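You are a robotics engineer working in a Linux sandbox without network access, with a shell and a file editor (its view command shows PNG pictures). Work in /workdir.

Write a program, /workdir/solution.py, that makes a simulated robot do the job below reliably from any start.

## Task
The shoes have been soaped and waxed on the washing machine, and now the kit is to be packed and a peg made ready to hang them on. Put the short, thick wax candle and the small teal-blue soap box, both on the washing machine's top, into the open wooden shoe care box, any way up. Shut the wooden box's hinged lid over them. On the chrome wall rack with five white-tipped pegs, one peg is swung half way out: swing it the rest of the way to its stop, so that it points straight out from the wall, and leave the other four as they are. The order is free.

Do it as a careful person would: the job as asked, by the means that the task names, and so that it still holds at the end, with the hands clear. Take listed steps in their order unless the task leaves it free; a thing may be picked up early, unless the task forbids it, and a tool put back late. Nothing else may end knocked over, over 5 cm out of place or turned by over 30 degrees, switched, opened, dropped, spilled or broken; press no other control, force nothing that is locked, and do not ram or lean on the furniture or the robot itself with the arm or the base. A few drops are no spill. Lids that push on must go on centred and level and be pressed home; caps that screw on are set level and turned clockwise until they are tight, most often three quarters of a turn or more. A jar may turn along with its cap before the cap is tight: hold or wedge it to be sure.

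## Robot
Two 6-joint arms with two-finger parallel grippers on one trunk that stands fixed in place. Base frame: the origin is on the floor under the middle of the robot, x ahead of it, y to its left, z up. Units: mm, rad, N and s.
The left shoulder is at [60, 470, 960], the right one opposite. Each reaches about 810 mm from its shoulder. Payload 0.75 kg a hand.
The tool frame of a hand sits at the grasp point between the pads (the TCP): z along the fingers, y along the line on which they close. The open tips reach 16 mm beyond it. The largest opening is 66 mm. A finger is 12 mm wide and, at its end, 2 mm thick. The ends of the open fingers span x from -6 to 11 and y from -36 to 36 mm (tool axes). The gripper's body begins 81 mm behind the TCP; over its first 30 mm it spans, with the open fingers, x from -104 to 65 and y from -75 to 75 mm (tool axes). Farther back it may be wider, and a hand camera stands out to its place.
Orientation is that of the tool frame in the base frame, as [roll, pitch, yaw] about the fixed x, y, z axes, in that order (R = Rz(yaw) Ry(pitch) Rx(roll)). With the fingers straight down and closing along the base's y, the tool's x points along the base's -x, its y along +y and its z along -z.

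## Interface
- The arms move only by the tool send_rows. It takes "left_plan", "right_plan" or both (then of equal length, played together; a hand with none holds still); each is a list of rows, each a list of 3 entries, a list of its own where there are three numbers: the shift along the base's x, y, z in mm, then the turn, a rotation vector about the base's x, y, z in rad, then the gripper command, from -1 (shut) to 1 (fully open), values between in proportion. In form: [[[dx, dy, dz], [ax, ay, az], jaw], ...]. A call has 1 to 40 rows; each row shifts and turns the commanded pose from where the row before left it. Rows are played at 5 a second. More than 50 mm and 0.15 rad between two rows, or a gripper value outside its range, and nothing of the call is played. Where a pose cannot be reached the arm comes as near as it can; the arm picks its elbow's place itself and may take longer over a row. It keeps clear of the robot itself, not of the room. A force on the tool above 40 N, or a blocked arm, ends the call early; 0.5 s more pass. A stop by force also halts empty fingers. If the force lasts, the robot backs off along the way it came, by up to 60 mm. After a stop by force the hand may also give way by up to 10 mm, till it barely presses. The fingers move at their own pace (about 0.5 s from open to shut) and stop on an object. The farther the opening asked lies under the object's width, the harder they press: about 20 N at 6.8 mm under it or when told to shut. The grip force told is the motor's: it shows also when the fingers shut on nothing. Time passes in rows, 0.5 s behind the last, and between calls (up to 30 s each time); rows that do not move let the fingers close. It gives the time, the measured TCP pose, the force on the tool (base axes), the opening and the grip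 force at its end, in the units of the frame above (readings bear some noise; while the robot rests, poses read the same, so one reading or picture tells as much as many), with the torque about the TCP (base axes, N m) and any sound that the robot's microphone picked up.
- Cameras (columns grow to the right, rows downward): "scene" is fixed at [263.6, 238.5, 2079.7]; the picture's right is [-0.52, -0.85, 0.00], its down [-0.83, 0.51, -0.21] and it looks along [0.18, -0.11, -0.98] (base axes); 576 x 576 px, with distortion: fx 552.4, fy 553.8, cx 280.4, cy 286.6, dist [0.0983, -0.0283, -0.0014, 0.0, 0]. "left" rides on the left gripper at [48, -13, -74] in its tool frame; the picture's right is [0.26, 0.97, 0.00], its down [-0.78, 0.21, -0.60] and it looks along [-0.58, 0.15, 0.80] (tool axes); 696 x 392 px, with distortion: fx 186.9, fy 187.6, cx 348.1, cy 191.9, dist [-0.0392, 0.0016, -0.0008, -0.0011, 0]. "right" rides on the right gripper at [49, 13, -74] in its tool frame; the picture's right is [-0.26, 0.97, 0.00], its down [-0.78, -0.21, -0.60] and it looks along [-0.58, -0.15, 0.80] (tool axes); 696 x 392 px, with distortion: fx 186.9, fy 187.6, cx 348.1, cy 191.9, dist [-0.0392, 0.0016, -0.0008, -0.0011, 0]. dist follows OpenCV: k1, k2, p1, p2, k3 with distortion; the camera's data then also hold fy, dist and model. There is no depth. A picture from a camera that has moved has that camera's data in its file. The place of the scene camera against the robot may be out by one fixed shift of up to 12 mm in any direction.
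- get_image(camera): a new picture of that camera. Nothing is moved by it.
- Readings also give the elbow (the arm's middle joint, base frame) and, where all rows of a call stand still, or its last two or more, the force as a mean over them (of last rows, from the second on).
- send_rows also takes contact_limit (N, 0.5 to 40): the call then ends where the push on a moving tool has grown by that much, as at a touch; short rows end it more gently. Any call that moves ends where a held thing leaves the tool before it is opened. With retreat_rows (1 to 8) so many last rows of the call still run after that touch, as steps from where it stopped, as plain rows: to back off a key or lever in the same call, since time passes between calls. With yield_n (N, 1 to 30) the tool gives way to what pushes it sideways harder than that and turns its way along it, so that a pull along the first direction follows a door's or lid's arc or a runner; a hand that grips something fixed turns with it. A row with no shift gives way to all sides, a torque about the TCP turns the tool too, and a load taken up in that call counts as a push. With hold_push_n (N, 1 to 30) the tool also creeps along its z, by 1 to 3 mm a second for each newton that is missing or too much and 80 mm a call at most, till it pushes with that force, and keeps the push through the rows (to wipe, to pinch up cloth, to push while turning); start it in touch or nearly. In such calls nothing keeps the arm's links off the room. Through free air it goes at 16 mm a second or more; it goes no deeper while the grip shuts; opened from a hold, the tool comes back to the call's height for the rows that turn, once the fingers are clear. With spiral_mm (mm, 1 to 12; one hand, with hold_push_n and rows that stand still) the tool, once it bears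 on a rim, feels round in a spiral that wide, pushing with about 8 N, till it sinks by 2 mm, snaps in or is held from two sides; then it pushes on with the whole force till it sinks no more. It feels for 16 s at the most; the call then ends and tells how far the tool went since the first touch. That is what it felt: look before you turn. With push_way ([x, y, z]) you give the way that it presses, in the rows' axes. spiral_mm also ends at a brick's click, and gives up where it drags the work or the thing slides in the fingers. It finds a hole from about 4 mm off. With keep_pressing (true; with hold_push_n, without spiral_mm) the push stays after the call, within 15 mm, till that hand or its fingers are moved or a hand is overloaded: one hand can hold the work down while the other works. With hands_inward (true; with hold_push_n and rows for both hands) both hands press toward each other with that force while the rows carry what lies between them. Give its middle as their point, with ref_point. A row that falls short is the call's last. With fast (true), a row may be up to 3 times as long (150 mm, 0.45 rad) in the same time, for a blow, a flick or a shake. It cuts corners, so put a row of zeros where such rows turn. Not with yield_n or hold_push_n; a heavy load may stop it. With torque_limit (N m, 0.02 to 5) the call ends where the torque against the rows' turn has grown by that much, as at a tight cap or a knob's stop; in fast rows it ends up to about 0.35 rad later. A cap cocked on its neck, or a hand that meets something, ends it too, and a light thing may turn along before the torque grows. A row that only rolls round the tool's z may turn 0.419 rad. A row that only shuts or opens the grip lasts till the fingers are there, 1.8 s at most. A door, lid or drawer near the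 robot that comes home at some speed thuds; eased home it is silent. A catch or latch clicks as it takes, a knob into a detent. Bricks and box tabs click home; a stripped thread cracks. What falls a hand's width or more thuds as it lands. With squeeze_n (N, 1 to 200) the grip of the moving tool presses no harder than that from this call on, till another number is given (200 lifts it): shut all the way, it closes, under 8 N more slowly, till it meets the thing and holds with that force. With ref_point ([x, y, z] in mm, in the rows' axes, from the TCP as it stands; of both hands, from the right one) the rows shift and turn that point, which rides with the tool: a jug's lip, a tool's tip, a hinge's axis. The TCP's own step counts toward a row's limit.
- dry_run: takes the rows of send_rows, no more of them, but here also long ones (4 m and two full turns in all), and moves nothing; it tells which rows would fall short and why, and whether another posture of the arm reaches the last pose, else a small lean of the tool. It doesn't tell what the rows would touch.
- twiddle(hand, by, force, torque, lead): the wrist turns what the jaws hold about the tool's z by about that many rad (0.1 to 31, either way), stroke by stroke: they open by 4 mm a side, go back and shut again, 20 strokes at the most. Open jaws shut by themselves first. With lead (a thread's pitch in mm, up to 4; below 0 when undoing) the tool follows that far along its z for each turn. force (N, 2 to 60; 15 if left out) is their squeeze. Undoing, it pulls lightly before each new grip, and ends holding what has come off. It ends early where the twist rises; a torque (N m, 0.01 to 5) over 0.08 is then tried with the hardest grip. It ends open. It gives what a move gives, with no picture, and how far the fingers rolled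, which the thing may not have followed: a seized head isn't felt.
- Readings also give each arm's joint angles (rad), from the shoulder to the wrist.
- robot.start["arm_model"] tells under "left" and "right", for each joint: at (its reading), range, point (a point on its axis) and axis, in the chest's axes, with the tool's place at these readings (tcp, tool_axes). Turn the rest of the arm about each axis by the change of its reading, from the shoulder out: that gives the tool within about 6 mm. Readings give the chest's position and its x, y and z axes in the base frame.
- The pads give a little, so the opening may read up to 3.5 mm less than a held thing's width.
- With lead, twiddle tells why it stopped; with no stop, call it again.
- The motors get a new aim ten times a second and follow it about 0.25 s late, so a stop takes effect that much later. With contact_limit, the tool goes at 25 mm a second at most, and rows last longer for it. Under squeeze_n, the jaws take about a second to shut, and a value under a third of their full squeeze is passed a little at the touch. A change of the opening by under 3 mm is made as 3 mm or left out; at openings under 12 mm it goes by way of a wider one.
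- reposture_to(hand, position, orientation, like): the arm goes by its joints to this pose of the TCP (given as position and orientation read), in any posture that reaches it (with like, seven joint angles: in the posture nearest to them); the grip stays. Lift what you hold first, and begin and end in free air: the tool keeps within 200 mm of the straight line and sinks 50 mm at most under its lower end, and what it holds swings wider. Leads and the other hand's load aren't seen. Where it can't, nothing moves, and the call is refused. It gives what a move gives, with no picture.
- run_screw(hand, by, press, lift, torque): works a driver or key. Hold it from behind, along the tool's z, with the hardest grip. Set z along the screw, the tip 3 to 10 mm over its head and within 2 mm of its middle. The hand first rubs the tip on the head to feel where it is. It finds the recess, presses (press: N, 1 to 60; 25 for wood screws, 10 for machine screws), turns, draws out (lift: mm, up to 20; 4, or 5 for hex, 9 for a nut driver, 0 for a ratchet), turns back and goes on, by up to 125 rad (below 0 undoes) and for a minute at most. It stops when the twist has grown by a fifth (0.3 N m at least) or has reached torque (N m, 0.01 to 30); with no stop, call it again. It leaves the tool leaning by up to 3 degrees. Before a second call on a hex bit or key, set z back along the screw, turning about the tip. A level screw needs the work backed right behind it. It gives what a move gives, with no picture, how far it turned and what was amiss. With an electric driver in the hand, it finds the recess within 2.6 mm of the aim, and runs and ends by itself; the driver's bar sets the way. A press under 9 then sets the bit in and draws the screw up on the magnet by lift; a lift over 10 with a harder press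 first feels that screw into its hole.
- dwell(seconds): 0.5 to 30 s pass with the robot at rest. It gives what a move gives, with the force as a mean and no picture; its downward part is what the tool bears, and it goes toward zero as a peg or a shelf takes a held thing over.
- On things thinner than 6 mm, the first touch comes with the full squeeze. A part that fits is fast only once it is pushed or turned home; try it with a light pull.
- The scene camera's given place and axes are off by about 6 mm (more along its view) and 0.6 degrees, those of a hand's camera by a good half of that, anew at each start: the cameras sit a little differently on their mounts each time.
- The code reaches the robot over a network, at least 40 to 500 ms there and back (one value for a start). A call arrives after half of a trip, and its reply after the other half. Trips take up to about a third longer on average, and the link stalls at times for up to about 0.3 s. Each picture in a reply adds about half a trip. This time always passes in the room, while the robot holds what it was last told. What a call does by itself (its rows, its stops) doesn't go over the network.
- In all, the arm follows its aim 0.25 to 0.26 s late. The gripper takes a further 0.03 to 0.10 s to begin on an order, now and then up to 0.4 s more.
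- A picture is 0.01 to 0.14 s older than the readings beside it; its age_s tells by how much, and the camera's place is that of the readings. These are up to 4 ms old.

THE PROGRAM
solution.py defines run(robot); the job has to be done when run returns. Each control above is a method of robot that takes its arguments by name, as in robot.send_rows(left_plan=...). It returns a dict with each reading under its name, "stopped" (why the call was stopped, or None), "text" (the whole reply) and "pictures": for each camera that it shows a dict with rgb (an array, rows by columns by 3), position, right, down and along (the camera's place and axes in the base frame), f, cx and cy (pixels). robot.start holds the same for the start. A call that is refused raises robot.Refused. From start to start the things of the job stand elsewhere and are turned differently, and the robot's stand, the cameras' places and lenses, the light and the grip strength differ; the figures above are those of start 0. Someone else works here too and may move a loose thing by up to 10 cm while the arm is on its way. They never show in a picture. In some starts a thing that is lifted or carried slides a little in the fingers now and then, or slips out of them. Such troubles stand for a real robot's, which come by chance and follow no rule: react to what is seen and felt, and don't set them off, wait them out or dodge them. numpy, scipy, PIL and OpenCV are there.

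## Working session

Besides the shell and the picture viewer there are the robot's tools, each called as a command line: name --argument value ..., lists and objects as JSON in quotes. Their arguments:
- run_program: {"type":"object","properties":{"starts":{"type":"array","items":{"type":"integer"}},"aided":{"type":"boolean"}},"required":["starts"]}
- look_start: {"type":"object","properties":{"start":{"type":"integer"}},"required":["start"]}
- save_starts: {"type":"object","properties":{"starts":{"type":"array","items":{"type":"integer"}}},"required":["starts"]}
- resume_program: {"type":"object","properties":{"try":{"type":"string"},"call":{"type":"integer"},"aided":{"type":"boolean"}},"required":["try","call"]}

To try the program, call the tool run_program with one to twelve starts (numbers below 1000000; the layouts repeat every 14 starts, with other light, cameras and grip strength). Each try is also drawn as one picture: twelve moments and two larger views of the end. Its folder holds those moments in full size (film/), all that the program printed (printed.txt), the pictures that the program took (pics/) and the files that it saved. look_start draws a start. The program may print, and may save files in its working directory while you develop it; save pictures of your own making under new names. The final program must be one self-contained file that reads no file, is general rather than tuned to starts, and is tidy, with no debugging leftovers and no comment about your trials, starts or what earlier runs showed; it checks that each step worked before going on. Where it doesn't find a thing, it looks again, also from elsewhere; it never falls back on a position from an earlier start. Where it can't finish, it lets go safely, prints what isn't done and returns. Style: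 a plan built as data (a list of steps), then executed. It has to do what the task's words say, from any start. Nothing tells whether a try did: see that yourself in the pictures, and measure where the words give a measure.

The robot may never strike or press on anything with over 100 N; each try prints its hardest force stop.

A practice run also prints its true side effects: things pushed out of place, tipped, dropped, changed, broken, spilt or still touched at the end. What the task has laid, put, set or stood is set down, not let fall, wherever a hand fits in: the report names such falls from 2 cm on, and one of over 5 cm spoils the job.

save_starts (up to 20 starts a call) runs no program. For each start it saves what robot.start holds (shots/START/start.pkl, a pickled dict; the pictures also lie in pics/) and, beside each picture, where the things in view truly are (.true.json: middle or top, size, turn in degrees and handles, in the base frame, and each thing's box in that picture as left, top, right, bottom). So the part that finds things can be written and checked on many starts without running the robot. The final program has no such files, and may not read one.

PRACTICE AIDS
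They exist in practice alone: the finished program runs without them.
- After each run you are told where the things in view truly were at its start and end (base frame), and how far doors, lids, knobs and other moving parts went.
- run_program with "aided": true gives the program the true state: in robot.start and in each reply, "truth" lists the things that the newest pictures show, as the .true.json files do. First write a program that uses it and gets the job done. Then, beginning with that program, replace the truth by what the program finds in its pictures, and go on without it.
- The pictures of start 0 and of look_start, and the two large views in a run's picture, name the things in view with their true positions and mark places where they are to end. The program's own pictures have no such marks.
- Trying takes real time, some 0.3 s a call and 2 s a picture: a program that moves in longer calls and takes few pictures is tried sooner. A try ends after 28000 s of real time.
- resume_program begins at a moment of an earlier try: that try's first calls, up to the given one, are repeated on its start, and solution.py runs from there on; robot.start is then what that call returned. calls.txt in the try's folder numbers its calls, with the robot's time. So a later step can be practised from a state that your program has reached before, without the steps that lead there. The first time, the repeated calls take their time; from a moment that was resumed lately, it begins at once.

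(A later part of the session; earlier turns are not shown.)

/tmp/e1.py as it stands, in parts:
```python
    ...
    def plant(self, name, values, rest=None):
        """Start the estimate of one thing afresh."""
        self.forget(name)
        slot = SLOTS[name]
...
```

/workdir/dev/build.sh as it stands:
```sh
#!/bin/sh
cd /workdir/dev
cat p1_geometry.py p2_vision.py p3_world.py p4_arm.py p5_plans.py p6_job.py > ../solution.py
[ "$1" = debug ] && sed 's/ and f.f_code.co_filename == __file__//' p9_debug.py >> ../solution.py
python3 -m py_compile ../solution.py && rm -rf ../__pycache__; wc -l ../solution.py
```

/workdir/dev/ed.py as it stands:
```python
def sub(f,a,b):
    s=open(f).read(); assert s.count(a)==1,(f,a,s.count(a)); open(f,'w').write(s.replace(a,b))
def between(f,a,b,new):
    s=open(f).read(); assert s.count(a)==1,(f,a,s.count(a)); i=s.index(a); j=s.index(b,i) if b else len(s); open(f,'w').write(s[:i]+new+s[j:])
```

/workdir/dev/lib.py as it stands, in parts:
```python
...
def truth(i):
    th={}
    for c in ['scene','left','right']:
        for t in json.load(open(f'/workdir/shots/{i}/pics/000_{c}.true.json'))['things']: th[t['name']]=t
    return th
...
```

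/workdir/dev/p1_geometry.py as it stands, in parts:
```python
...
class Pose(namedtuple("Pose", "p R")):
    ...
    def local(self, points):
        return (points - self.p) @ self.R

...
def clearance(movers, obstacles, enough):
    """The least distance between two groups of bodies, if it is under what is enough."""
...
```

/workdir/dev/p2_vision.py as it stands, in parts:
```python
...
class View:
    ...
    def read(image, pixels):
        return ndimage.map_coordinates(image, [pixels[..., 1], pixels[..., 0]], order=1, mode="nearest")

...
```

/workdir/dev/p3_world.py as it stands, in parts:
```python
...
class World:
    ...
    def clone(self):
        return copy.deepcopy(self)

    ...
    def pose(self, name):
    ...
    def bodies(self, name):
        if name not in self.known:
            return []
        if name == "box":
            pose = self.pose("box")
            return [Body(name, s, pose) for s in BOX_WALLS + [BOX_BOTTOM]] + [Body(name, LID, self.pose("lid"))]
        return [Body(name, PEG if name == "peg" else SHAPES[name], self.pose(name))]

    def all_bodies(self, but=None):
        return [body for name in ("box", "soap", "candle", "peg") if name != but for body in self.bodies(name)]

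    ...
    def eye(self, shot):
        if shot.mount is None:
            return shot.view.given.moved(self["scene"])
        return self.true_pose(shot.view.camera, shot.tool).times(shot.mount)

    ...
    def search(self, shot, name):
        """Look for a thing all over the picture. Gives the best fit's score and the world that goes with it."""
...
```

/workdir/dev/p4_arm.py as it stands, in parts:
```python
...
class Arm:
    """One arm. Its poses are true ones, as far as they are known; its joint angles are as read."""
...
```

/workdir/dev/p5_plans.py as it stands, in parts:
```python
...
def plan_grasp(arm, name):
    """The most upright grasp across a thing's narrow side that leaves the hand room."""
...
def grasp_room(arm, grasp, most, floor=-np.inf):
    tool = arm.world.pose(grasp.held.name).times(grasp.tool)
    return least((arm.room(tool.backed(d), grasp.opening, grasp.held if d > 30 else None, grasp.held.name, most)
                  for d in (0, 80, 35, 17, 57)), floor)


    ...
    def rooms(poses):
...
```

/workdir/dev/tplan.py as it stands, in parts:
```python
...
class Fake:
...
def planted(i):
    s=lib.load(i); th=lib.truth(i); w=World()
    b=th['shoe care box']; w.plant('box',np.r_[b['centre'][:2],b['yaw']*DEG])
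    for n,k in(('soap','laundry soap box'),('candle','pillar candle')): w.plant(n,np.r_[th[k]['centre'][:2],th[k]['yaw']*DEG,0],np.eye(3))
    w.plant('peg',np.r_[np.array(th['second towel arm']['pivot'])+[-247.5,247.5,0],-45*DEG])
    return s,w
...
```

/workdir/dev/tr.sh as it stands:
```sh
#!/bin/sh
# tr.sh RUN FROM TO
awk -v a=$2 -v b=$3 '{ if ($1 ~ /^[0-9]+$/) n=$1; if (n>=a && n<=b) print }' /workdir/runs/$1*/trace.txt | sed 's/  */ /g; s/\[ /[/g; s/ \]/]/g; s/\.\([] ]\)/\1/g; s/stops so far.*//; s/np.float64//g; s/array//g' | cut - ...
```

```bash
cd /workdir/dev; PYTHONPATH=. python3 /tmp/e1.py && ./build.sh debug; cat > tmove.py <<'EOF'
exec(open('tplan.py').read().split("if __name__")[0])
rng=np.random.default_rng(int(sys.argv[1]))
tot=fail=0; rooms=[]
for i in map(int,sys.argv[2:]):
    s,w0=planted(i); th=lib.truth(i); rag=np.array(th['floor rag']['centre']); dy=rag[1]-549
    out=[]
    for name in('soap','candle'):
        for k in range(8):
            while True:
                w=w0.clone(); a=rng.uniform(0,6.283); d=rng.uniform(40,100)
                v=w[name].copy(); v[:2]+=d*np.array([np.cos(a),np.sin(a)]); v[2]+=rng.uniform(-.4,.4); w.plant(name,v,np.eye(3))
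                if v[0]<285: continue
                if clearance(w.bodies(name),w.all_bodies(but=name),10)>5: break
            if name=='candle': w.forget('soap')
            arm=Arm(Fake(s),w,'left') if 'arm' not in dir() or True else arm
            tot+=1
            try:
                g=plan_grasp(arm,name); r=grasp_room(arm,g,25); rooms.append(r); out.append(f'{r:.0f}')
            except Trouble as e:
                fail+=1; b=w.pose('box').local(w.pose(name).p); out.append(f'FAIL({name} {v[:2]} box{b[:2]})')
    print(i,*out,flush=True)
print(tot,fail,np.mean(np.array(rooms)<5))
EOF
(python3 tmove.py 1 0 1 2 3 4 5 6 > /tmp/m1.txt &  python3 tmove.py 2 7 8 9 10 11 12 13 > /tmp/m2.txt; wait); cat /tmp/m1.txt /tmp/m2.txt
```

```text
1549 ../solution.py
0 6 17 15 25 25 4 22 18 25 16 14 13 25 25 25 16
1 25 25 25 25 25 25 25 25 25 16 17 17 25 15 25 25
2 25 19 2 25 25 25 25 25 25 25 25 20 16 25 16 18
3 12 17 19 13 14 21 8 25 14 15 13 16 8 18 2 14
4 25 14 14 25 21 16 25 25 15 18 25 24 25 23 22 25
5 14 25 15 19 25 25 25 25 19 14 21 25 15 17 17 18
6 10 25 25 25 24 21 13 13 16 21 17 17 25 15 16 25
112 0 0.026785714285714284
7 20 25 25 0 14 25 4 25 25 25 15 25 25 25 18 13
8 25 18 FAIL(soap [432. 334.] box[-20. 103.]) 10 23 19 14 17 15 19 14 23 15 15 14 20
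9 25 25 25 25 15 15 25 7 25 20 25 25 25 16 25 17
10 25 25 12 14 18 25 FAIL(soap [381. 254.] box[   6. -101.]) 25 25 15 25 25 25 18 25 25
11 11 25 19 12 17 10 17 7 15 25 8 14 8 3 15 22
12 25 9 0 11 15 25 6 25 25 25 16 25 17 14 16 16
13 6 16 25 25 25 18 2 4 25 16 25 20 23 25 18 25
112 2 0.05454545454545454
```

run_program --starts '[31,40,41,42,43,44,45,46,47,48]' --aided true

```text
start 31: the program ran to its end; ended at 212 s after 139 calls; force stops 0; side effects: none; picture: runs/011_start31/film.png
truly, at the start (base frame, mm): pillar candle middle [304.0, 297.0, 875.0], turned 128.0 degrees; shoe care box middle [456.0, 153.0, 910.0], turned -7.0 degrees; laundry soap box middle [506.0, 289.0, 880.0], turned -11.0 degrees; shoe care box lid middle [467.0, 247.0, 1046.0], turned to 100.0 degrees (shut 0.0, open 100.0); second towel arm middle [704.0, 6.0, 1165.0], turned to 45.0 degrees (shut 0.0, open 95.0); floor rag middle [420.0, 499.0, 862.0], its own corners [[423.0, 526.0, 853.0], [490.0, 408.0, 853.0], [287.0, 513.0, 855.0], [466.0, 619.0, 856.0]], 55% lying open; water heater knob middle [630.0, -360.0, 1230.0], turned to 0.0 degrees (shut 0.0, open 130.0); washing machine program dial middle [256.0, 385.0, 776.0], turned to 0.0 degrees (shut 0.0, open 315.0); washing machine soap drawer middle [347.0, 566.0, 770.0], slid to 0.0 (shut 0.0, open 200.0)
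truly, at the end (base frame, mm): shoe care box middle [456.0, 153.0, 910.0], turned -7.0 degrees; shoe care box lid middle [456.0, 152.0, 974.0], turned to -0.0 degrees (shut 0.0, open 100.0); second towel arm middle [661.0, -113.0, 1165.0], turned to 95.0 degrees (shut 0.0, open 95.0); floor rag middle [420.0, 499.0, 862.0], its own corners [[423.0, 526.0, 853.0], [490.0, 408.0, 853.0], [287.0, 513.0, 855.0], [466.0, 619.0, 856.0]], 55% lying open; water heater knob middle [630.0, -360.0, 1230.0], turned to 0.0 degrees (shut 0.0, open 130.0); washing machine program dial middle [256.0, 385.0, 776.0], turned to 0.0 degrees (shut 0.0, open 315.0); washing machine soap drawer middle [347.0, 566.0, 770.0], slid to 0.0 (shut 0.0, open 200.0)
truly, parts that move: shoe care box lid turns from 0 (shut) to 100 (open) degrees: 100 at the start, -0 to 100 on the way, -0 at the end; second towel arm turns from 0 (shut) to 95 (open) degrees: 45 at the start, 45 to 95 on the way, 95 at the end; water heater knob turns from 0 (shut) to 130 (open) degrees: 0 at the start, 0 to 0 on the way, 0 at the end; washing machine program dial turns from 0 (shut) to 315 (open) degrees: 0 at the start, 0 to 0 on the way, 0 at the end; washing machine soap drawer slides from 0 (shut) to 200 (open) mm: 0 at the start, 0 to 0 on the way, 0 at the end; washing machine power button slides from 0 (shut) to 2 (open) mm: -0 at the start, -0 to -0 on the way, -0 at the end; washing machine start button slides from 0 (shut) to 2 (open) mm: -0 at the start, -0 to -0 on the way, -0 at the end; lowest towel arm turns from 0 (shut) to 95 (open) degrees: 0 at the start, 0 to 0 on the way, 0 at the end
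All done.

start 40: the program ran to its end; ended at 178 s after 117 calls; force stops 0; side effects: none; picture: runs/011_start40/film.png
truly, at the start (base frame, mm): pillar candle middle [302.0, 402.0, 875.0], turned 97.0 degrees; shoe care box middle [397.0, 226.0, 910.0], turned -165.0 degrees; laundry soap box middle [392.0, 388.0, 880.0], turned 164.0 degrees; shoe care box lid middle [421.0, 134.0, 1046.0], turned to 100.0 degrees (shut 0.0, open 100.0); second towel arm middle [704.0, 56.0, 1165.0], turned to 45.0 degrees (shut 0.0, open 95.0); floor rag middle [420.0, 549.0, 862.0], its own corners [[423.0, 576.0, 853.0], [490.0, 458.0, 853.0], [287.0, 563.0, 855.0], [466.0, 669.0, 856.0]], 55% lying open; spark button middle [640.0, -440.0, 1230.0], slid to -0.0 (shut 0.0, open 3.0); water heater knob middle [630.0, -310.0, 1230.0], turned to 0.0 degrees (shut 0.0, open 130.0); washing machine program dial middle [256.0, 435.0, 776.0], turned to 0.0 degrees (shut 0.0, open 315.0); washing machine soap drawer middle [347.0, 616.0, 770.0], slid to 0.0 (shut 0.0, open 200.0); washing powder bag middle [664.0, 580.0, 955.0], turned -90.0 degrees
truly, at the end (base frame, mm): shoe care box middle [397.0, 226.0, 910.0], turned -165.0 degrees; shoe care box lid middle [397.0, 227.0, 974.0], turned to -0.0 degrees (shut 0.0, open 100.0); second towel arm middle [661.0, -63.0, 1165.0], turned to 95.0 degrees (shut 0.0, open 95.0); floor rag middle [420.0, 549.0, 862.0], its own corners [[423.0, 576.0, 853.0], [490.0, 458.0, 853.0], [287.0, 563.0, 855.0], [466.0, 669.0, 856.0]], 55% lying open; spark button middle [640.0, -440.0, 1230.0], slid to -0.0 (shut 0.0, open 3.0); water heater knob middle [630.0, -310.0, 1230.0], turned to 0.0 degrees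 (shut 0.0, open 130.0); washing machine program dial middle [256.0, 435.0, 776.0], turned to 0.0 degrees (shut 0.0, open 315.0); washing machine soap drawer middle [347.0, 616.0, 770.0], slid to 0.0 (shut 0.0, open 200.0)
truly, parts that move: shoe care box lid turns from 0 (shut) to 100 (open) degrees: 100 at the start, -0 to 100 on the way, -0 at the end; second towel arm turns from 0 (shut) to 95 (open) degrees: 45 at the start, 44.9 to 95 on the way, 95 at the end; spark button slides from 0 (shut) to 3 (open) mm: -0 at the start, -0 to -0 on the way, -0 at the end; water heater knob turns from 0 (shut) to 130 (open) degrees: 0 at the start, 0 to 0 on the way, 0 at the end; washing machine program dial turns from 0 (shut) to 315 (open) degrees: 0 at the start, 0 to 0 on the way, 0 at the end; washing machine soap drawer slides from 0 (shut) to 200 (open) mm: 0 at the start, 0 to 0 on the way, 0 at the end; washing machine start button slides from 0 (shut) to 2 (open) mm: -0 at the start, -0 to -0 on the way, -0 at the end; lowest towel arm turns from 0 (shut) to 95 (open) degrees: 0 at the start, 0 to 0 on the way, 0 at the end
All done.

start 41: the program ran to its end; ended at 237 s after 122 calls; force stops 1, the hardest at 40 N; side effects: none; picture: runs/011_start41/film.png
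truly, at the start (base frame, mm): pillar candle middle [312.0, 346.0, 875.0], turned 57.0 degrees; shoe care box middle [385.0, 220.0, 910.0], turned 180.0 degrees; laundry soap box middle [428.0, 340.0, 880.0], turned 4.0 degrees; shoe care box lid middle [385.0, 125.0, 1046.0], turned to 100.0 degrees (shut 0.0, open 100.0); second towel arm middle [704.0, 56.0, 1165.0], turned to 45.0 degrees (shut 0.0, open 95.0); floor rag middle [420.0, 549.0, 862.0], its own corners [[423.0, 576.0, 853.0], [490.0, 458.0, 853.0], [287.0, 563.0, 855.0], [466.0, 669.0, 856.0]], 55% lying open; water heater knob middle [630.0, -310.0, 1230.0], turned to 0.0 degrees (shut 0.0, open 130.0); washing machine program dial middle [256.0, 435.0, 776.0], turned to 0.0 degrees (shut 0.0, open 315.0); washing machine soap drawer middle [347.0, 616.0, 770.0], slid to 0.0 (shut 0.0, open 200.0); washing powder bag middle [665.0, 580.0, 955.0], turned -90.0 degrees
truly, at the end (base frame, mm): shoe care box middle [385.0, 220.0, 910.0], turned 180.0 degrees; shoe care box lid middle [385.0, 221.0, 974.0], turned to -0.0 degrees (shut 0.0, open 100.0); second towel arm middle [661.0, -63.0, 1165.0], turned to 95.0 degrees (shut 0.0, open 95.0); floor rag middle [420.0, 549.0, 862.0], its own corners [[423.0, 576.0, 853.0], [490.0, 458.0, 853.0], [287.0, 563.0, 855.0], [466.0, 669.0, 856.0]], 55% lying open; water heater knob middle [630.0, -310.0, 1230.0], turned to 0.0 degrees (shut 0.0, open 130.0); washing machine program dial middle [256.0, 435.0, 776.0], turned to 0.0 degrees (shut 0.0, open 315.0); washing powder bag middle [665.0, 580.0, 955.0], turned -90.0 degrees
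truly, parts that move: shoe care box lid turns from 0 (shut) to 100 (open) degrees: 100 at the start, -0 to 100 on the way, -0 at the end; second towel arm turns from 0 (shut) to 95 (open) degrees: 45 at the start, 45 to 95 on the way, 95 at the end; water heater knob turns from 0 (shut) to 130 (open) degrees: 0 at the start, 0 to 0 on the way, 0 at the end; washing machine program dial turns from 0 (shut) to 315 (open) degrees: 0 at the start, 0 to 0 on the way, 0 at the end; washing machine soap drawer slides from 0 (shut) to 200 (open) mm: 0 at the start, 0 to 0 on the way, 0 at the end; washing machine start button slides from 0 (shut) to 2 (open) mm: -0 at the start, -0 to -0 on the way, -0 at the end; lowest towel arm turns from 0 (shut) to 95 (open) degrees: 0 at the start, 0 to 0 on the way, 0 at the end; middle towel arm turns from 0 (shut) to 95 (open) degrees: 0 at the start, 0 to 0 on the way, 0 at the end
All done.

start 42: the program ran to its end; ended at 208 s after 132 calls; force stops 1, the hardest at 40 N; side effects: none; picture: runs/011_start42/film.png
truly, at the start (base frame, mm): pillar candle middle [307.0, 389.0, 875.0], turned 138.0 degrees; shoe care box middle [444.0, 251.0, 910.0], turned 176.0 degrees; laundry soap box middle [402.0, 380.0, 880.0], turned -6.0 degrees; shoe care box lid middle [437.0, 157.0, 1046.0], turned to 100.0 degrees (shut 0.0, open 100.0); second towel arm middle [704.0, 56.0, 1165.0], turned to 45.0 degrees (shut 0.0, open 95.0); floor rag middle [420.0, 549.0, 862.0], its own corners [[423.0, 576.0, 853.0], [490.0, 458.0, 853.0], [287.0, 563.0, 855.0], [466.0, 669.0, 856.0]], 55% lying open; washing machine program dial middle [256.0, 435.0, 776.0], turned to 0.0 degrees (shut 0.0, open 315.0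); washing machine soap drawer middle [347.0, 616.0, 770.0], slid to 0.0 (shut 0.0, open 200.0); washing powder bag middle [669.0, 580.0, 955.0], turned -90.0 degrees
truly, at the end (base frame, mm): shoe care box middle [444.0, 251.0, 910.0], turned 176.0 degrees; shoe care box lid middle [444.0, 252.0, 974.0], turned to -0.0 degrees (shut 0.0, open 100.0); second towel arm middle [661.0, -63.0, 1165.0], turned to 95.0 degrees (shut 0.0, open 95.0); floor rag middle [420.0, 549.0, 862.0], its own corners [[423.0, 576.0, 853.0], [490.0, 458.0, 853.0], [287.0, 563.0, 855.0], [466.0, 669.0, 856.0]], 55% lying open; washing machine program dial middle [256.0, 435.0, 776.0], turned to 0.0 degrees (shut 0.0, open 315.0); washing machine soap drawer middle [347.0, 616.0, 770.0], slid to 0.0 (shut 0.0, open 200.0)
truly, parts that move: shoe care box lid turns from 0 (shut) to 100 (open) degrees: 100 at the start, -0 to 100 on the way, -0 at the end; second towel arm turns from 0 (shut) to 95 (open) degrees: 45 at the start, 45 to 95 on the way, 95 at the end; washing machine program dial turns from 0 (shut) to 315 (open) degrees: 0 at the start, 0 to 0 on the way, 0 at the end; washing machine soap drawer slides from 0 (shut) to 200 (open) mm: 0 at the start, 0 to 0 on the way, 0 at the end; lowest towel arm turns from 0 (shut) to 95 (open) degrees: 0 at the start, 0 to 0 on the way, 0 at the end; washing machine power button slides from 0 (shut) to 2 (open) mm: -0 at the start, -0 to -0 on the way, -0 at the end; washing machine start button slides from 0 (shut) to 2 (open) mm: -0 at the start, -0 to -0 on the way, -0 at the end; washing machine door turns from 0 (shut) to 130 (open) degrees: 0 at the start, 0 to 0 on the way, 0 at the end
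Trouble: the thing slipped out of the fingers.
  at call 48
All done.

start 43: the program ran to its end; ended at 162 s after 120 calls; force stops 0; side effects: none; picture: runs/011_start43/film.png
truly, at the start (base frame, mm): pillar candle middle [319.0, 379.0, 875.0], turned 157.0 degrees; shoe care box middle [397.0, 220.0, 910.0], turned 180.0 degrees; laundry soap box middle [508.0, 383.0, 880.0], turned 41.0 degrees; shoe care box lid middle [397.0, 125.0, 1046.0], turned to 100.0 degrees (shut 0.0, open 100.0); second towel arm middle [704.0, 56.0, 1165.0], turned to 45.0 degrees (shut 0.0, open 95.0); floor rag middle [420.0, 549.0, 862.0], its own corners [[423.0, 576.0, 853.0], [490.0, 458.0, 853.0], [287.0, 563.0, 855.0], [466.0, 669.0, 856.0]], 55% lying open; spark button middle [640.0, -440.0, 1230.0], slid to -0.0 (shut 0.0, open 3.0); water heater knob middle [630.0, -310.0, 1230.0], turned to 0.0 degrees (shut 0.0, open 130.0); washing machine program dial middle [256.0, 435.0, 776.0], turned to 0.0 degrees (shut 0.0, open 315.0); washing machine soap drawer middle [347.0, 616.0, 770.0], slid to 0.0 (shut 0.0, open 200.0)
truly, at the end (base frame, mm): shoe care box middle [397.0, 220.0, 910.0], turned 180.0 degrees; shoe care box lid middle [397.0, 221.0, 974.0], turned to -0.0 degrees (shut 0.0, open 100.0); second towel arm middle [661.0, -63.0, 1165.0], turned to 95.0 degrees (shut 0.0, open 95.0); spark button middle [640.0, -440.0, 1230.0], slid to -0.0 (shut 0.0, open 3.0); floor rag middle [420.0, 549.0, 862.0], its own corners [[423.0, 576.0, 853.0], [490.0, 458.0, 853.0], [287.0, 563.0, 855.0], [466.0, 669.0, 856.0]], 55% lying open; water heater knob middle [630.0, -310.0, 1230.0], turned to 0.0 degrees (shut 0.0, open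 130.0); washing machine program dial middle [256.0, 435.0, 776.0], turned to 0.0 degrees (shut 0.0, open 315.0); washing machine soap drawer middle [347.0, 616.0, 770.0], slid to 0.0 (shut 0.0, open 200.0)
truly, parts that move: shoe care box lid turns from 0 (shut) to 100 (open) degrees: 100 at the start, 0 to 100 on the way, -0 at the end; second towel arm turns from 0 (shut) to 95 (open) degrees: 45 at the start, 45 to 95 on the way, 95 at the end; spark button slides from 0 (shut) to 3 (open) mm: -0 at the start, -0 to -0 on the way, -0 at the end; water heater knob turns from 0 (shut) to 130 (open) degrees: 0 at the start, 0 to 0 on the way, 0 at the end; washing machine program dial turns from 0 (shut) to 315 (open) degrees: 0 at the start, 0 to 0 on the way, 0 at the end; washing machine soap drawer slides from 0 (shut) to 200 (open) mm: 0 at the start, 0 to 0 on the way, 0 at the end; lowest towel arm turns from 0 (shut) to 95 (open) degrees: 0 at the start, 0 to 0 on the way, 0 at the end; middle towel arm turns from 0 (shut) to 95 (open) degrees: 0 at the start, 0 to 0 on the way, 0 at the end
All done.

start 44: the program ran to its end; ended at 178 s after 123 calls; force stops 0; side effects: none; picture: runs/011_start44/film.png
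truly, at the start (base frame, mm): pillar candle middle [408.0, 277.0, 875.0], turned -21.0 degrees; shoe care box middle [420.0, 140.0, 910.0], turned 180.0 degrees; laundry soap box middle [561.0, 295.0, 880.0], turned 106.0 degrees; shoe care box lid middle [420.0, 45.0, 1046.0], turned to 100.0 degrees (shut 0.0, open 100.0); second towel arm middle [704.0, 6.0, 1165.0], turned to 45.0 degrees (shut 0.0, open 95.0); floor rag middle [420.0, 499.0, 862.0], its own corners [[423.0, 526.0, 853.0], [490.0, 408.0, 853.0], [287.0, 513.0, 855.0], [466.0, 619.0, 856.0]], 55% lying open; spark button middle [640.0, -490.0, 1230.0], slid to -0.0 (shut 0.0, open 3.0); water heater knob middle [630.0, -360.0, 1230.0], turned to 0.0 degrees (shut 0.0, open 130.0); washing machine program dial middle [256.0, 385.0, 776.0], turned to 0.0 degrees (shut 0.0, open 315.0); washing machine soap drawer middle [347.0, 566.0, 770.0], slid to 0.0 (shut 0.0, open 200.0)
truly, at the end (base frame, mm): shoe care box middle [420.0, 140.0, 910.0], turned 180.0 degrees; shoe care box lid middle [420.0, 141.0, 974.0], turned to -0.0 degrees (shut 0.0, open 100.0); second towel arm middle [661.0, -113.0, 1165.0], turned to 95.0 degrees (shut 0.0, open 95.0); floor rag middle [420.0, 499.0, 862.0], its own corners [[423.0, 526.0, 853.0], [490.0, 408.0, 853.0], [287.0, 513.0, 855.0], [466.0, 619.0, 856.0]], 55% lying open; spark button middle [640.0, -490.0, 1230.0], slid to -0.0 (shut 0.0, open 3.0); water heater knob middle [630.0, -360.0, 1230.0], turned to 0.0 degrees (shut 0.0, open 130.0); washing machine program dial middle [256.0, 385.0, 776.0], turned to 0.0 degrees (shut 0.0, open 315.0)
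truly, parts that move: shoe care box lid turns from 0 (shut) to 100 (open) degrees: 100 at the start, -0 to 100 on the way, -0 at the end; second towel arm turns from 0 (shut) to 95 (open) degrees: 45 at the start, 44.7 to 95 on the way, 95 at the end; spark button slides from 0 (shut) to 3 (open) mm: -0 at the start, -0 to -0 on the way, -0 at the end; water heater knob turns from 0 (shut) to 130 (open) degrees: 0 at the start, 0 to 0 on the way, 0 at the end; washing machine program dial turns from 0 (shut) to 315 (open) degrees: 0 at the start, 0 to 0 on the way, 0 at the end; washing machine soap drawer slides from 0 (shut) to 200 (open) mm: 0 at the start, 0 to 0 on the way, 0 at the end; washing machine power button slides from 0 (shut) to 2 (open) mm: -0 at the start, -0 to -0 on the way, -0 at the end; lowest towel arm turns from 0 (shut) to 95 (open) degrees: 0 at the start, 0 to 0 on the way, 0 at the end
All done.

start 45: the program ran to its end; ended at 221 s after 132 calls; force stops 0; side effects: none; picture: runs/011_start45/film.png
truly, at the start (base frame, mm): pillar candle middle [304.0, 297.0, 875.0], turned 128.0 degrees; shoe care box middle [456.0, 153.0, 910.0], turned -7.0 degrees; laundry soap box middle [506.0, 289.0, 880.0], turned -11.0 degrees; shoe care box lid middle [467.0, 247.0, 1046.0], turned to 100.0 degrees (shut 0.0, open 100.0); second towel arm middle [704.0, 6.0, 1165.0], turned to 45.0 degrees (shut 0.0, open 95.0); floor rag middle [420.0, 499.0, 862.0], its own corners [[423.0, 526.0, 853.0], [490.0, 408.0, 853.0], [287.0, 513.0, 855.0], [466.0, 619.0, 856.0]], 55% lying open; water heater knob middle [630.0, -360.0, 1230.0], turned to 0.0 degrees (shut 0.0, open 130.0); washing machine program dial middle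 [256.0, 385.0, 776.0], turned to 0.0 degrees (shut 0.0, open 315.0); washing machine soap drawer middle [347.0, 566.0, 770.0], slid to 0.0 (shut 0.0, open 200.0)
truly, at the end (base frame, mm): shoe care box middle [456.0, 153.0, 910.0], turned -7.0 degrees; shoe care box lid middle [456.0, 152.0, 974.0], turned to -0.0 degrees (shut 0.0, open 100.0); second towel arm middle [660.0, -106.0, 1165.0], turned to 92.4 degrees (shut 0.0, open 95.0); floor rag middle [420.0, 499.0, 862.0], its own corners [[423.0, 526.0, 853.0], [490.0, 408.0, 853.0], [287.0, 513.0, 855.0], [466.0, 619.0, 856.0]], 55% lying open; water heater knob middle [630.0, -360.0, 1230.0], turned to 0.0 degrees (shut 0.0, open 130.0); washing machine program dial middle [256.0, 385.0, 776.0], turned to 0.0 degrees (shut 0.0, open 315.0)
truly, parts that move: shoe care box lid turns from 0 (shut) to 100 (open) degrees: 100 at the start, -0 to 100 on the way, -0 at the end; second towel arm turns from 0 (shut) to 95 (open) degrees: 45 at the start, 45 to 92.4 on the way, 92.4 at the end; water heater knob turns from 0 (shut) to 130 (open) degrees: 0 at the start, 0 to 0 on the way, 0 at the end; washing machine program dial turns from 0 (shut) to 315 (open) degrees: 0 at the start, 0 to 0 on the way, 0 at the end; washing machine soap drawer slides from 0 (shut) to 200 (open) mm: 0 at the start, 0 to 0 on the way, 0 at the end; washing machine power button slides from 0 (shut) to 2 (open) mm: -0 at the start, -0 to -0 on the way, -0 at the end; washing machine start button slides from 0 (shut) to 2 (open) mm: -0 at the start, -0 to -0 on the way, -0 at the end; lowest towel arm turns from 0 (shut) to 95 (open) degrees: 0 at the start, 0 to 0 on the way, 0 at the end
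All done.

start 46: the program ran to its end; ended at 160 s after 103 calls; force stops 1, the hardest at 40 N; side effects: none; picture: runs/011_start46/film.png
truly, at the start (base frame, mm): pillar candle middle [299.0, 308.0, 875.0], turned 96.0 degrees; shoe care box middle [507.0, 179.0, 910.0], turned 162.0 degrees; laundry soap box middle [398.0, 325.0, 880.0], turned 0.0 degrees; shoe care box lid middle [478.0, 89.0, 1046.0], turned to 100.0 degrees (shut 0.0, open 100.0); second towel arm middle [704.0, 6.0, 1165.0], turned to 45.0 degrees (shut 0.0, open 95.0); floor rag middle [420.0, 499.0, 862.0], its own corners [[423.0, 526.0, 853.0], [490.0, 408.0, 853.0], [287.0, 513.0, 855.0], [466.0, 619.0, 856.0]], 55% lying open; water heater knob middle [630.0, -360.0, 1230.0], turned to 0.0 degrees (shut 0.0, open 130.0); washing machine program dial middle [256.0, 385.0, 776.0], turned to 0.0 degrees (shut 0.0, open 315.0); washing machine soap drawer middle [347.0, 566.0, 770.0], slid to 0.0 (shut 0.0, open 200.0); washing powder bag middle [668.0, 530.0, 955.0], turned -90.0 degrees
truly, at the end (base frame, mm): shoe care box middle [507.0, 179.0, 910.0], turned 162.0 degrees; shoe care box lid middle [507.0, 180.0, 974.0], turned to -0.0 degrees (shut 0.0, open 100.0); second towel arm middle [661.0, -113.0, 1165.0], turned to 95.0 degrees (shut 0.0, open 95.0); floor rag middle [420.0, 499.0, 862.0], its own corners [[423.0, 526.0, 853.0], [490.0, 408.0, 853.0], [287.0, 513.0, 855.0], [466.0, 619.0, 856.0]], 55% lying open; water heater knob middle [630.0, -360.0, 1230.0], turned to 0.0 degrees (shut 0.0, open 130.0); washing machine program dial middle [256.0, 385.0, 776.0], turned to 0.0 degrees (shut 0.0, open 315.0); washing machine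 soap drawer middle [347.0, 566.0, 770.0], slid to 0.0 (shut 0.0, open 200.0); washing powder bag middle [668.0, 530.0, 955.0], turned -90.0 degrees
truly, parts that move: shoe care box lid turns from 0 (shut) to 100 (open) degrees: 100 at the start, -0 to 100 on the way, -0 at the end; second towel arm turns from 0 (shut) to 95 (open) degrees: 45 at the start, 45 to 95 on the way, 95 at the end; water heater knob turns from 0 (shut) to 130 (open) degrees: 0 at the start, 0 to 0 on the way, 0 at the end; washing machine program dial turns from 0 (shut) to 315 (open) degrees: 0 at the start, 0 to 0 on the way, 0 at the end; washing machine soap drawer slides from 0 (shut) to 200 (open) mm: 0 at the start, 0 to 0 on the way, 0 at the end; washing machine power button slides from 0 (shut) to 2 (open) mm: -0 at the start, -0 to -0 on the way, -0 at the end; washing machine start button slides from 0 (shut) to 2 (open) mm: -0 at the start, -0 to -0 on the way, -0 at the end; lowest towel arm turns from 0 (shut) to 95 (open) degrees: 0 at the start, 0 to 0 on the way, 0 at the end
All done.

start 47: the program ran to its end; ended at 175 s after 125 calls; force stops 0; side effects: none; picture: runs/011_start47/film.png
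truly, at the start (base frame, mm): pillar candle middle [307.0, 343.0, 875.0], turned 40.0 degrees; shoe care box middle [391.0, 220.0, 910.0], turned 180.0 degrees; laundry soap box middle [444.0, 339.0, 880.0], turned 174.0 degrees; shoe care box lid middle [391.0, 125.0, 1046.0], turned to 100.0 degrees (shut 0.0, open 100.0); second towel arm middle [704.0, 56.0, 1165.0], turned to 45.0 degrees (shut 0.0, open 95.0); floor rag middle [420.0, 549.0, 862.0], its own corners [[423.0, 576.0, 853.0], [490.0, 458.0, 853.0], [287.0, 563.0, 855.0], [466.0, 669.0, 856.0]], 55% lying open; water heater knob middle [630.0, -310.0, 1230.0], turned to 0.0 degrees (shut 0.0, open 130.0); washing machine program dial middle [256.0, 435.0, 776.0], turned to 0.0 degrees (shut 0.0, open 315.0); washing machine soap drawer middle [347.0, 616.0, 770.0], slid to 0.0 (shut 0.0, open 200.0); washing machine power button middle [264.0, 280.0, 760.0], slid to -0.0 (shut 0.0, open 2.0); washing powder bag middle [671.0, 580.0, 955.0], turned -90.0 degrees
truly, at the end (base frame, mm): shoe care box middle [391.0, 220.0, 910.0], turned 180.0 degrees; shoe care box lid middle [391.0, 221.0, 974.0], turned to -0.0 degrees (shut 0.0, open 100.0); second towel arm middle [661.0, -63.0, 1165.0], turned to 95.0 degrees (shut 0.0, open 95.0); floor rag middle [420.0, 549.0, 862.0], its own corners [[423.0, 576.0, 853.0], [490.0, 458.0, 853.0], [287.0, 563.0, 855.0], [466.0, 669.0, 856.0]], 55% lying open; water heater knob middle [630.0, -310.0, 1230.0], turned to 0.0 degrees (shut 0.0, open 130.0); washing machine program dial middle [256.0, 435.0, 776.0], turned to 0.0 degrees (shut 0.0, open 315.0)
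truly, parts that move: shoe care box lid turns from 0 (shut) to 100 (open) degrees: 100 at the start, -0 to 100 on the way, -0 at the end; second towel arm turns from 0 (shut) to 95 (open) degrees: 45 at the start, 45 to 95 on the way, 95 at the end; water heater knob turns from 0 (shut) to 130 (open) degrees: 0 at the start, 0 to 0 on the way, 0 at the end; washing machine program dial turns from 0 (shut) to 315 (open) degrees: 0 at the start, 0 to 0 on the way, 0 at the end; washing machine soap drawer slides from 0 (shut) to 200 (open) mm: 0 at the start, 0 to 0 on the way, 0 at the end; washing machine power button slides from 0 (shut) to 2 (open) mm: -0 at the start, -0 to -0 on the way, -0 at the end; spark button slides from 0 (shut) to 3 (open) mm: -0 at the start, -0 to -0 on the way, -0 at the end; washing machine start button slides from 0 (shut) to 2 (open) mm: -0 at the start, -0 to -0 on the way, -0 at the end
All done.

start 48: the program ran to its end; ended at 196 s after 129 calls; force stops 0; side effects: none; picture: runs/011_start48/film.png
truly, at the start (base frame, mm): pillar candle middle [279.0, 379.0, 875.0], turned -137.0 degrees; shoe care box middle [370.0, 192.0, 910.0], turned 180.0 degrees; laundry soap box middle [436.0, 337.0, 880.0], turned -74.0 degrees; shoe care box lid middle [370.0, 97.0, 1046.0], turned to 100.0 degrees (shut 0.0, open 100.0); second towel arm middle [654.0, 56.0, 1165.0], turned to 45.0 degrees (shut 0.0, open 95.0); spark button middle [590.0, -440.0, 1230.0], slid to -0.0 (shut 0.0, open 3.0); floor rag middle [370.0, 549.0, 862.0], its own corners [[373.0, 576.0, 853.0], [440.0, 458.0, 853.0], [237.0, 563.0, 855.0], [416.0, 669.0, 856.0]], 55% lying open; water heater knob middle [580.0, -310.0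, 1230.0], turned to 0.0 degrees (shut 0.0, open 130.0); washing machine program dial middle [206.0, 435.0, 776.0], turned to 0.0 degrees (shut 0.0, open 315.0); washing machine soap drawer middle [297.0, 616.0, 770.0], slid to 0.0 (shut 0.0, open 200.0); washing powder bag middle [650.0, 552.0, 955.0], turned -90.0 degrees
truly, at the end (base frame, mm): shoe care box middle [370.0, 192.0, 910.0], turned 180.0 degrees; shoe care box lid middle [370.0, 193.0, 974.0], turned to -0.0 degrees (shut 0.0, open 100.0); second towel arm middle [611.0, -63.0, 1165.0], turned to 95.0 degrees (shut 0.0, open 95.0); spark button middle [590.0, -440.0, 1230.0], slid to -0.0 (shut 0.0, open 3.0); water heater knob middle [580.0, -310.0, 1230.0], turned to 0.0 degrees (shut 0.0, open 130.0); floor rag middle [370.0, 549.0, 862.0], its own corners [[373.0, 576.0, 853.0], [440.0, 458.0, 853.0], [237.0, 563.0, 855.0], [416.0, 669.0, 856.0]], 55% lying open; washing machine program dial middle [206.0, 435.0, 776.0], turned to 0.0 degrees (shut 0.0, open 315.0); washing powder bag middle [650.0, 552.0, 955.0], turned -90.0 degrees; washing machine soap drawer middle [297.0, 616.0, 770.0], slid to 0.0 (shut 0.0, open 200.0)
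truly, parts that move: shoe care box lid turns from 0 (shut) to 100 (open) degrees: 100 at the start, -0 to 100 on the way, -0 at the end; second towel arm turns from 0 (shut) to 95 (open) degrees: 45 at the start, 45 to 95 on the way, 95 at the end; spark button slides from 0 (shut) to 3 (open) mm: -0 at the start, -0 to -0 on the way, -0 at the end; water heater knob turns from 0 (shut) to 130 (open) degrees: 0 at the start, 0 to 0 on the way, 0 at the end; washing machine program dial turns from 0 (shut) to 315 (open) degrees: 0 at the start, 0 to 0 on the way, 0 at the end; washing machine soap drawer slides from 0 (shut) to 200 (open) mm: 0 at the start, 0 to 0 on the way, 0 at the end; lowest towel arm turns from 0 (shut) to 95 (open) degrees: 0 at the start, 0 to 0 on the way, 0 at the end; middle towel arm turns from 0 (shut) to 95 (open) degrees: 0 at the start, 0 to 0 on the way, 0 at the end
All done.
```

```bash
cd /workdir/dev; ./tr.sh 011_start45 92 140 | cut -c1-140; echo; ./tr.sh 011_start42 34 64 | cut -c1-190
```

```text
92 t160 l creep<carry_peg 2 [481 -92 1162] lag [1.8 1.9 4] [-0.2 -0.7 0] F [-11 20 0] w 9.9 
93 t161 l creep<carry_peg 2 [481 -94 1162] lag [1.6 1.8 3.8] [-0.1 -0.7 0] F [-10 20 0] w 9.9 
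94 t162 l creep<carry_peg 2 [481 -97 1162] lag [1.5 1.2 3.9] [-0.1 -0.7 0.1] F [-11 21 0] w 9.9 
95 t164 l creep<carry_peg 2 [481 -98 1162] lag [1.3 1.4 3.9] [-0.1 -0.7 0.1] F [-11 19 -0] w 9.9 
96 t165 l creep<carry_peg 2 [481 -102 1162] lag [1.4 0.1 4] [0 -0.5 0.1] F [-10 17 1] w 9.9 
97 t166 l creep<carry_peg 2 [481 -102 1162] lag [1.3 1.7 4] [-0.1 -0.6 0.2] F [-9 18 1] w 9.9 
98 t167 l creep<carry_peg 2 [481 -104 1162] lag [1.2 1.9 3.8] [-0.1 -0.7 0.2] F [-11 22 0] w 9.9 
99 t168 l creep<carry_peg 2 [481 -105 1162] lag [1 1.8 3.9] [-0.2 -0.6 0.2] F [-10 22 0] w 9.9 
100 t169 l creep<carry_peg 2 [481 -108 1162] lag [0.8 1.5 3.9] [-0 -0.3 0.2] F [-11 21 1] w 9.9 
101 t170 l creep<carry_peg 2 [481 -109 1162] lag [0.8 1.6 4] [0 -0.4 0.1] F [-10 22 -0] w 9.9 
102 t172 l creep<carry_peg 2 [481 -111 1162] lag [0.7 1.5 4.2] [-0.1 -0.5 0.1] F [-11 22 0] w 9.9 
103 t173 l creep<carry_peg 2 [481 -114 1162] lag [0.7 0.9 4] [-0.1 -0.5 0.1] F [-12 22 1] w 9.9 
104 t174 l creep<carry_peg 2 [481 -116 1162] lag [0.3 1 4.1] [-0.1 -0.5 0.1] F [-11 21 -1] w 9.9 
 carry_peg (False, ([460.8, -115.3, 1157.7]), (4.9))
105 t176 l set_opening<leave_peg 2 [481 -116 1161] lag [0.2 0.9 3.7] [0.1 -0.3 0.1] F [-5 8 -3] w 66.0 
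106 t178 l leave_peg<swing_peg 3 [468 -123 1138] lag [7 -5.7 -25.6] [1.2 1 -0.1] F [9 -15 1] w 66.0 
107 t180 l leave_peg<swing_peg 5 [437 -123 1157] lag [1 -3.3 -6.3] [0.7 0.2 -0.3] F [12 -26 1] w 66.0 
108 t181 l leave_peg<swing_peg 5 [385 -124 1167] lag [-0.8 -0.1 3.2] [0.2 -0.6 0.2] F [9 -26 4] w 66.0 
 follow_peg [458.2 -115.5 1157.6]
 measure_peg (True, ([458.2, -115.5, 1157.6]), (1.9), -1, 91.9)
110 t188 l travel<park 23 [299 479 1186] lag [-1.1 9.1 28.1] [2.8 2.1 1.8] F [1 -1 -9] w 66.0 
111 t192 r travel<take_peg 17 [435 -217 1158] lag [-1.1 -1.2 0.6] [-0.5 -0.2 -0.5] F [0 -1 5] w 66.0 
 follow_peg [456.9 -115.3 1153.7]
113 t194 r take_peg<swing_peg 5 [452 -176 1149] lag [-1.9 -0.4 -5] [-0 1 -0.3] F [-11 -6 -2] w 66.0 
114 t195 r settle<take_peg 1 [454 -175 1155] lag [0.4 0.7 1] [-0.3 0.1 -0.4] F [-11 -5 -4] w 66.0 
 follow_peg [455.3 -113.4 1153.8]
116 t198 r take_peg<swing_peg 4 [469 -140 1154] lag [0.3 -0.7 -0] [-0.2 -0.1 -0.1] F [-11 -7 -3] w 66.0 
 follow_peg [455.4 -112 1154.9]
118 t200 r take_peg<swing_peg 4 [481 -113 1154] lag [-0.4 -0.2 -1.3] [-0.1 -0.4 -0.1] F [-12 -8 -2] w 66.0 
119 t202 r set_opening<take_peg 2 [481 -112 1156] lag [0.1 0.8 1.4] [0.2 0.1 0] F [-6 -3 1] w 9.2 
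120 t203 r carry_peg<g 1 [481 -112 1156] lag [-0.1 0.8 0.7] [0.1 -0.2 -0] F [-7 -4 0] w 9.2 
121 t204 r creep<carry_peg 2 [481 -112 1156] lag [-0.2 2.8 0.7] [0.1 -0.1 0.2] F [-9 -3 1] w 9.2 
122 t205 r creep<carry_peg 2 [481 -113 1156] lag [-0.4 3.6 0.7] [0.1 -0.2 0.6] F [-8 -2 1] w 9.2 
123 t206 r creep<carry_peg 2 [481 -114 1155] lag [-0.3 4.7 0.6] [0.1 -0.2 0.9] F [-4 1 2] w 9.2 
124 t207 r creep<carry_peg 2 [481 -114 1155] lag [-0.3 6.5 0.6] [0.2 -0.2 1] F [6 4 4] w 9.2 
125 t208 r creep<carry_peg 2 [481 -114 1155] lag [-0.5 8.1 0.6] [0.2 -0.2 1.1] F [5 7 5] w 9.2 
126 t210 r creep<carry_peg 2 [481 -115 1156] lag [-0.5 9.6 0.8] [0.3 -0.2 1.3] F [5 8 5] w 9.2 
 carry_peg (True, ([455.5, -114.6, 1154.8]), (2.3))
127 t211 r set_opening<leave_peg 2 [485 -120 1152] lag [3 4.7 -2.5] [-0.1 0.1 0.5] F [6 4 2] w 65.6 
128 t213 r leave_peg<swing_peg 3 [471 -120 1150] lag [6.2 -0.1 -10.9] [-0.7 0.9 -0.3] F [14 6 -0] w 65.6 
129 t214 r leave_peg<swing_peg 4 [439 -121 1163] lag [-0.1 0.4 2.5] [0.1 -0 -0.2] F [14 6 -0] w 65.6 
130 t216 r leave_peg<swing_peg 5 [389 -124 1162] lag [-0.9 -0.3 1.6] [0.1 -0.1 0.1] F [13 8 0] w 65.6 
 follow_peg [458.9 -118.8 1155]
 measure_peg (True, ([458.8, -118.7, 1155]), (1.8), -1, 92.4)
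132 t221 r travel<park 18 [299 -474 1167] lag [-2.1 -3 8.8] [2.5 1.9 1.3] F [1 2 -8] w 65.6 

34 t52 l stow<pack 9 [500 255 1065] lag [3.6 -1.1 18.8] [-1 -2.3 0.4] F [-20 11 -12] w 54.2 
35 LOOK left top850 lid99 box+0.94[0.9 -1.9] soap+0.96[-0.3 -0.9] candle-0.00[-2.1 0.5] cpu8
36 t55 l withdraw<travel 4 [501 255 1106] lag [1.6 -0.6 12] [-0.6 -1 -0] F [-27 12 -17] w 54.2 
37 t56 l set_opening<travel 2 [502 255 1107] lag [1.3 -0.4 6.3] [-0.3 -0.6 -0] F [1 -1 4] w 65.9 
38 t59 l travel<pick 10 [299 394 975] lag [1.6 -1 8.2] [-0.7 0 -0.2] F [11 -6 4] w 65.9 
39 LOOK left top850 lid100 box+0.92[0.5 0.4] soap-0.00[-0.4 -0] candle+0.83[1.4 -0] cpu8
40 t64 l travel<pick 17 [305 405 977] lag [0.9 3 10.5] [-1.1 1.3 -0] F [1 1 8] w 65.9 
41 LOOK left top849 lid100 box+0.96[-1 1] soap-0.77[-0.5 0.1] candle+0.91[-2.4 1.8] cpu8
42 t66 l settle<pick 2 [300 401 966] lag [-0.1 -2 -0.5] [-0 0.2 -0] F [3 1 7] w 65.9 
43 t68 l pick<pack 4 [304 396 929] lag [-0.2 -0.5 0.9] [0.3 -0.3 -0.3] F [2 0 8] w 65.9 
44 LOOK left top850 lid100 box+0.96[-1.1 0.5] soap-0.00[-0.5 0.1] candle+0.84[-2.7 2] cpu9
45 t70 l pick<pack 6 [308 389 889] lag [0.3 -0.4 -0.2] [-0.1 -0 -0] F [2 1 8] w 65.9 
46 LOOK left top850 lid100 box+0.95[-1.2 -0.1] soap-0.00[-0.5 0] candle+0.77[-2.6 1.1] cpu9
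47 t72 l set_opening<pick 2 [308 389 888] lag [-0 -0.4 -1] [0.1 -0.1 0] F [6 2 11] w 43.3 
48 t75 l pick<pack 8 [297 400 949] lag [-3.1 -2.3 -17.6] [0.4 1.8 -0] F [-2 2 -1] w 0.0 stopped in row 7 (left hand): the held thing left the tool; the commanded pose is now the measured one
TROUBLE in pack ('candle',)
49 t76 l set_opening<recover 2 [297 400 949] lag [0 -0.5 0.2] [-0.2 -0 -0] F [-2 -2 -1] w 16.0 
50 LOOK left top850 lid100 box-0.00[-1.2 -0.1] soap-0.00[-0.5 0] candle+0.90[-2.4 3.2] cpu9
51 t79 l set_opening<travel 2 [297 400 949] lag [0.1 -0.2 0.2] [-0.1 -0.1 -0.1] F [-3 0 -3] w 65.9 
52 t83 l travel<pick 17 [290 400 968] lag [-1.2 0.6 0.1] [0.8 0.3 -0.1] F [-7 4 -3] w 65.9 
53 LOOK left top850 lid100 box-0.64[-1 -0.3] soap-0.00[-0.5 -0] candle+0.76[3.5 0.9] cpu9
54 t85 l settle<pick 2 [296 397 967] lag [-1.9 0.1 -1.3] [0.7 0.3 -0.1] F [-12 3 -3] w 65.9 
55 t86 l pick<pack 4 [301 395 933] lag [3.4 -1.3 4.7] [-0.3 -0.3 -0.2] F [1 -2 7] w 65.9 
56 LOOK left top850 lid100 box+0.72[0.8 -1.6] soap-0.00[-0.3 -0.1] candle+0.80[1.5 0.3] cpu9
57 t88 l settle<pick 2 [295 397 922] lag [-0.7 1.1 -5.7] [0.2 0.7 0.4] F [11 -4 3] w 65.9 
58 t89 l settle<pick 1 [294 397 924] lag [-1.9 0.9 -4.2] [0.2 0.8 0.3] F [4 1 -8] w 65.9 
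59 t90 l settle<pick 1 [294 396 927] lag [-1.7 -0.2 -0.9] [-0 0.1 -0.1] F [2 -0 -8] w 65.9 
60 t92 l pick<pack 6 [300 394 898] lag [4.2 -2.4 10.4] [-0.7 -1.8 -0.2] F [1 -1 8] w 65.9 
61 t93 l settle<pick 2 [296 396 888] lag [-0.1 -0.4 -0.2] [-0 -0.2 -0.2] F [2 -2 7] w 65.9 
62 LOOK left top850 lid100 box-0.38[0.8 -1.6] soap-0.00[-0.3 -0.1] candle-0.63[1.5 0.3] cpu10
63 t96 l set_opening<pick 2 [295 396 887] lag [-0.3 0.1 -0.9] [-0 -0 -0.1] F [0 -0 6] w 42.5 
64 t98 l pick<pack 8 [292 397 957] lag [-3.3 1 -11.4] [0.8 2.2 0.1] F [-0 -1 -12] w 42.5 
```

```bash
cd /workdir/runs; for d in 009* 010* 011*; do python3 - $d <<'EOF'
import sys,re
o=[];z=None
for l in open(sys.argv[1]+'/trace.txt'):
    m=re.search(r'(set_opening<pick|set_down<stow|creep<shut_lid) \d+ \[(.*?)\] lag \[(.*?)\].*F \[(.*?)\]',l)
    if m:
        p=list(map(float,m[2].split())); lag=list(map(float,m[3].split())); F=list(map(float,m[4].split()))
        if 'pick' in m[1]: z=p[2]
        elif 'stow' in m[1]: o.append(f'up {p[2]-z-6:.0f} lag {lag[2]:.0f} F{F[2]:.0f}')
        else: o.append(f'L{p[2]:.0f}/{lag[2]:.0f}/{F[2]:.0f}')
L=[x for x in o if x[0]=='L']
print(sys.argv[1],' | '.join(x for x in o if x[0]!='L'),len(L),*(L[:1]+L[-2:]))
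EOF
done
```

```text
009_start15 up 12 lag 6 F5 | up 4 lag -0 F6 6 L998/1/4 L994/5/12 L994/7/13
009_start16 up 22 lag 19 F4 | up 20 lag 12 F2 17 L1021/24/6 L993/27/5 L993/29/12
009_start19 up 7 lag 5 F5 | up 6 lag 4 F7 8 L1001/2/-4 L996/8/7 L996/10/17
009_start20 up 15 lag 4 F5 | up 21 lag 14 F31 15 L1016/17/-1 L996/23/16 L996/25/20
009_start21 up 18 lag 7 F10 | up 10 lag 5 F6 8 L1005/8/7 L994/9/11 L994/11/18
009_start24 up 7 lag 6 F8 | up 11 lag 4 F6 18 L1027/28/7 L995/29/10 L995/30/18
010_start26 up 6 lag 4 F4 | up 13 lag 5 F5 6 L1003/3/5 L997/5/5 L996/7/11
010_start27 up 6 lag 5 F13 | up 9 lag 3 F5 6 L998/0/4 L996/6/12 L996/8/14
010_start28 up 9 lag 6 F5 | up 7 lag 5 F7 12 L1010/14/5 L994/18/8 L994/20/11
010_start31 up 29 lag 14 F1 0
010_start32 up 17 lag -2 F-0 | up 19 lag 15 F3 16 L1022/25/6 L995/26/12 L995/28/14
010_start36 up 16 lag 6 F3 | up 6 lag 0 F7 6 L997/-0/7 L995/5/22 L995/7/23
010_start37 up 9 lag 6 F4 | up 11 lag 0 F6 19 L1027/30/7 L994/32/14 L994/34/19
010_start39 up 6 lag -0 F4 | up 18 lag 4 F5 8 L1004/6/7 L995/9/16 L995/11/19
011_start31 up 32 lag 16 F1 | up 14 lag 5 F6 10 L1012/13/7 L995/13/12 L995/15/18
011_start40 up 7 lag 5 F7 | up 11 lag 5 F5 8 L1008/9/6 L997/10/12 L997/12/18
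011_start41 up 5 lag 2 F6 | up 5 lag 1 F6 13 L1012/13/5 L996/19/5 L995/20/14
011_start42 up 22 lag 19 F3 | up 12 lag 6 F21 6 L998/2/4 L994/5/12 L994/7/13
011_start43 up 8 lag 5 F6 | up 4 lag -1 F5 6 L997/-1/4 L994/5/12 L994/7/13
011_start44 up 12 lag 11 F16 | up 13 lag 1 F5 18 L1025/28/6 L993/29/12 L993/31/15
011_start45 up 26 lag 12 F1 | up 15 lag 3 F5 6 L996/-2/6 L995/5/21 L995/7/22
011_start46 up 18 lag -0 F-1 | up 11 lag 6 F5 7 L1003/6/4 L994/7/16 L994/9/17
011_start47 up 8 lag 6 F5 | up 2 lag -1 F6 6 L998/-1/-3 L996/5/11 L996/6/16
011_start48 up 15 lag 4 F5 | up 10 lag 5 F6 15 L1017/20/-4 L996/25/8 L996/26/17
```

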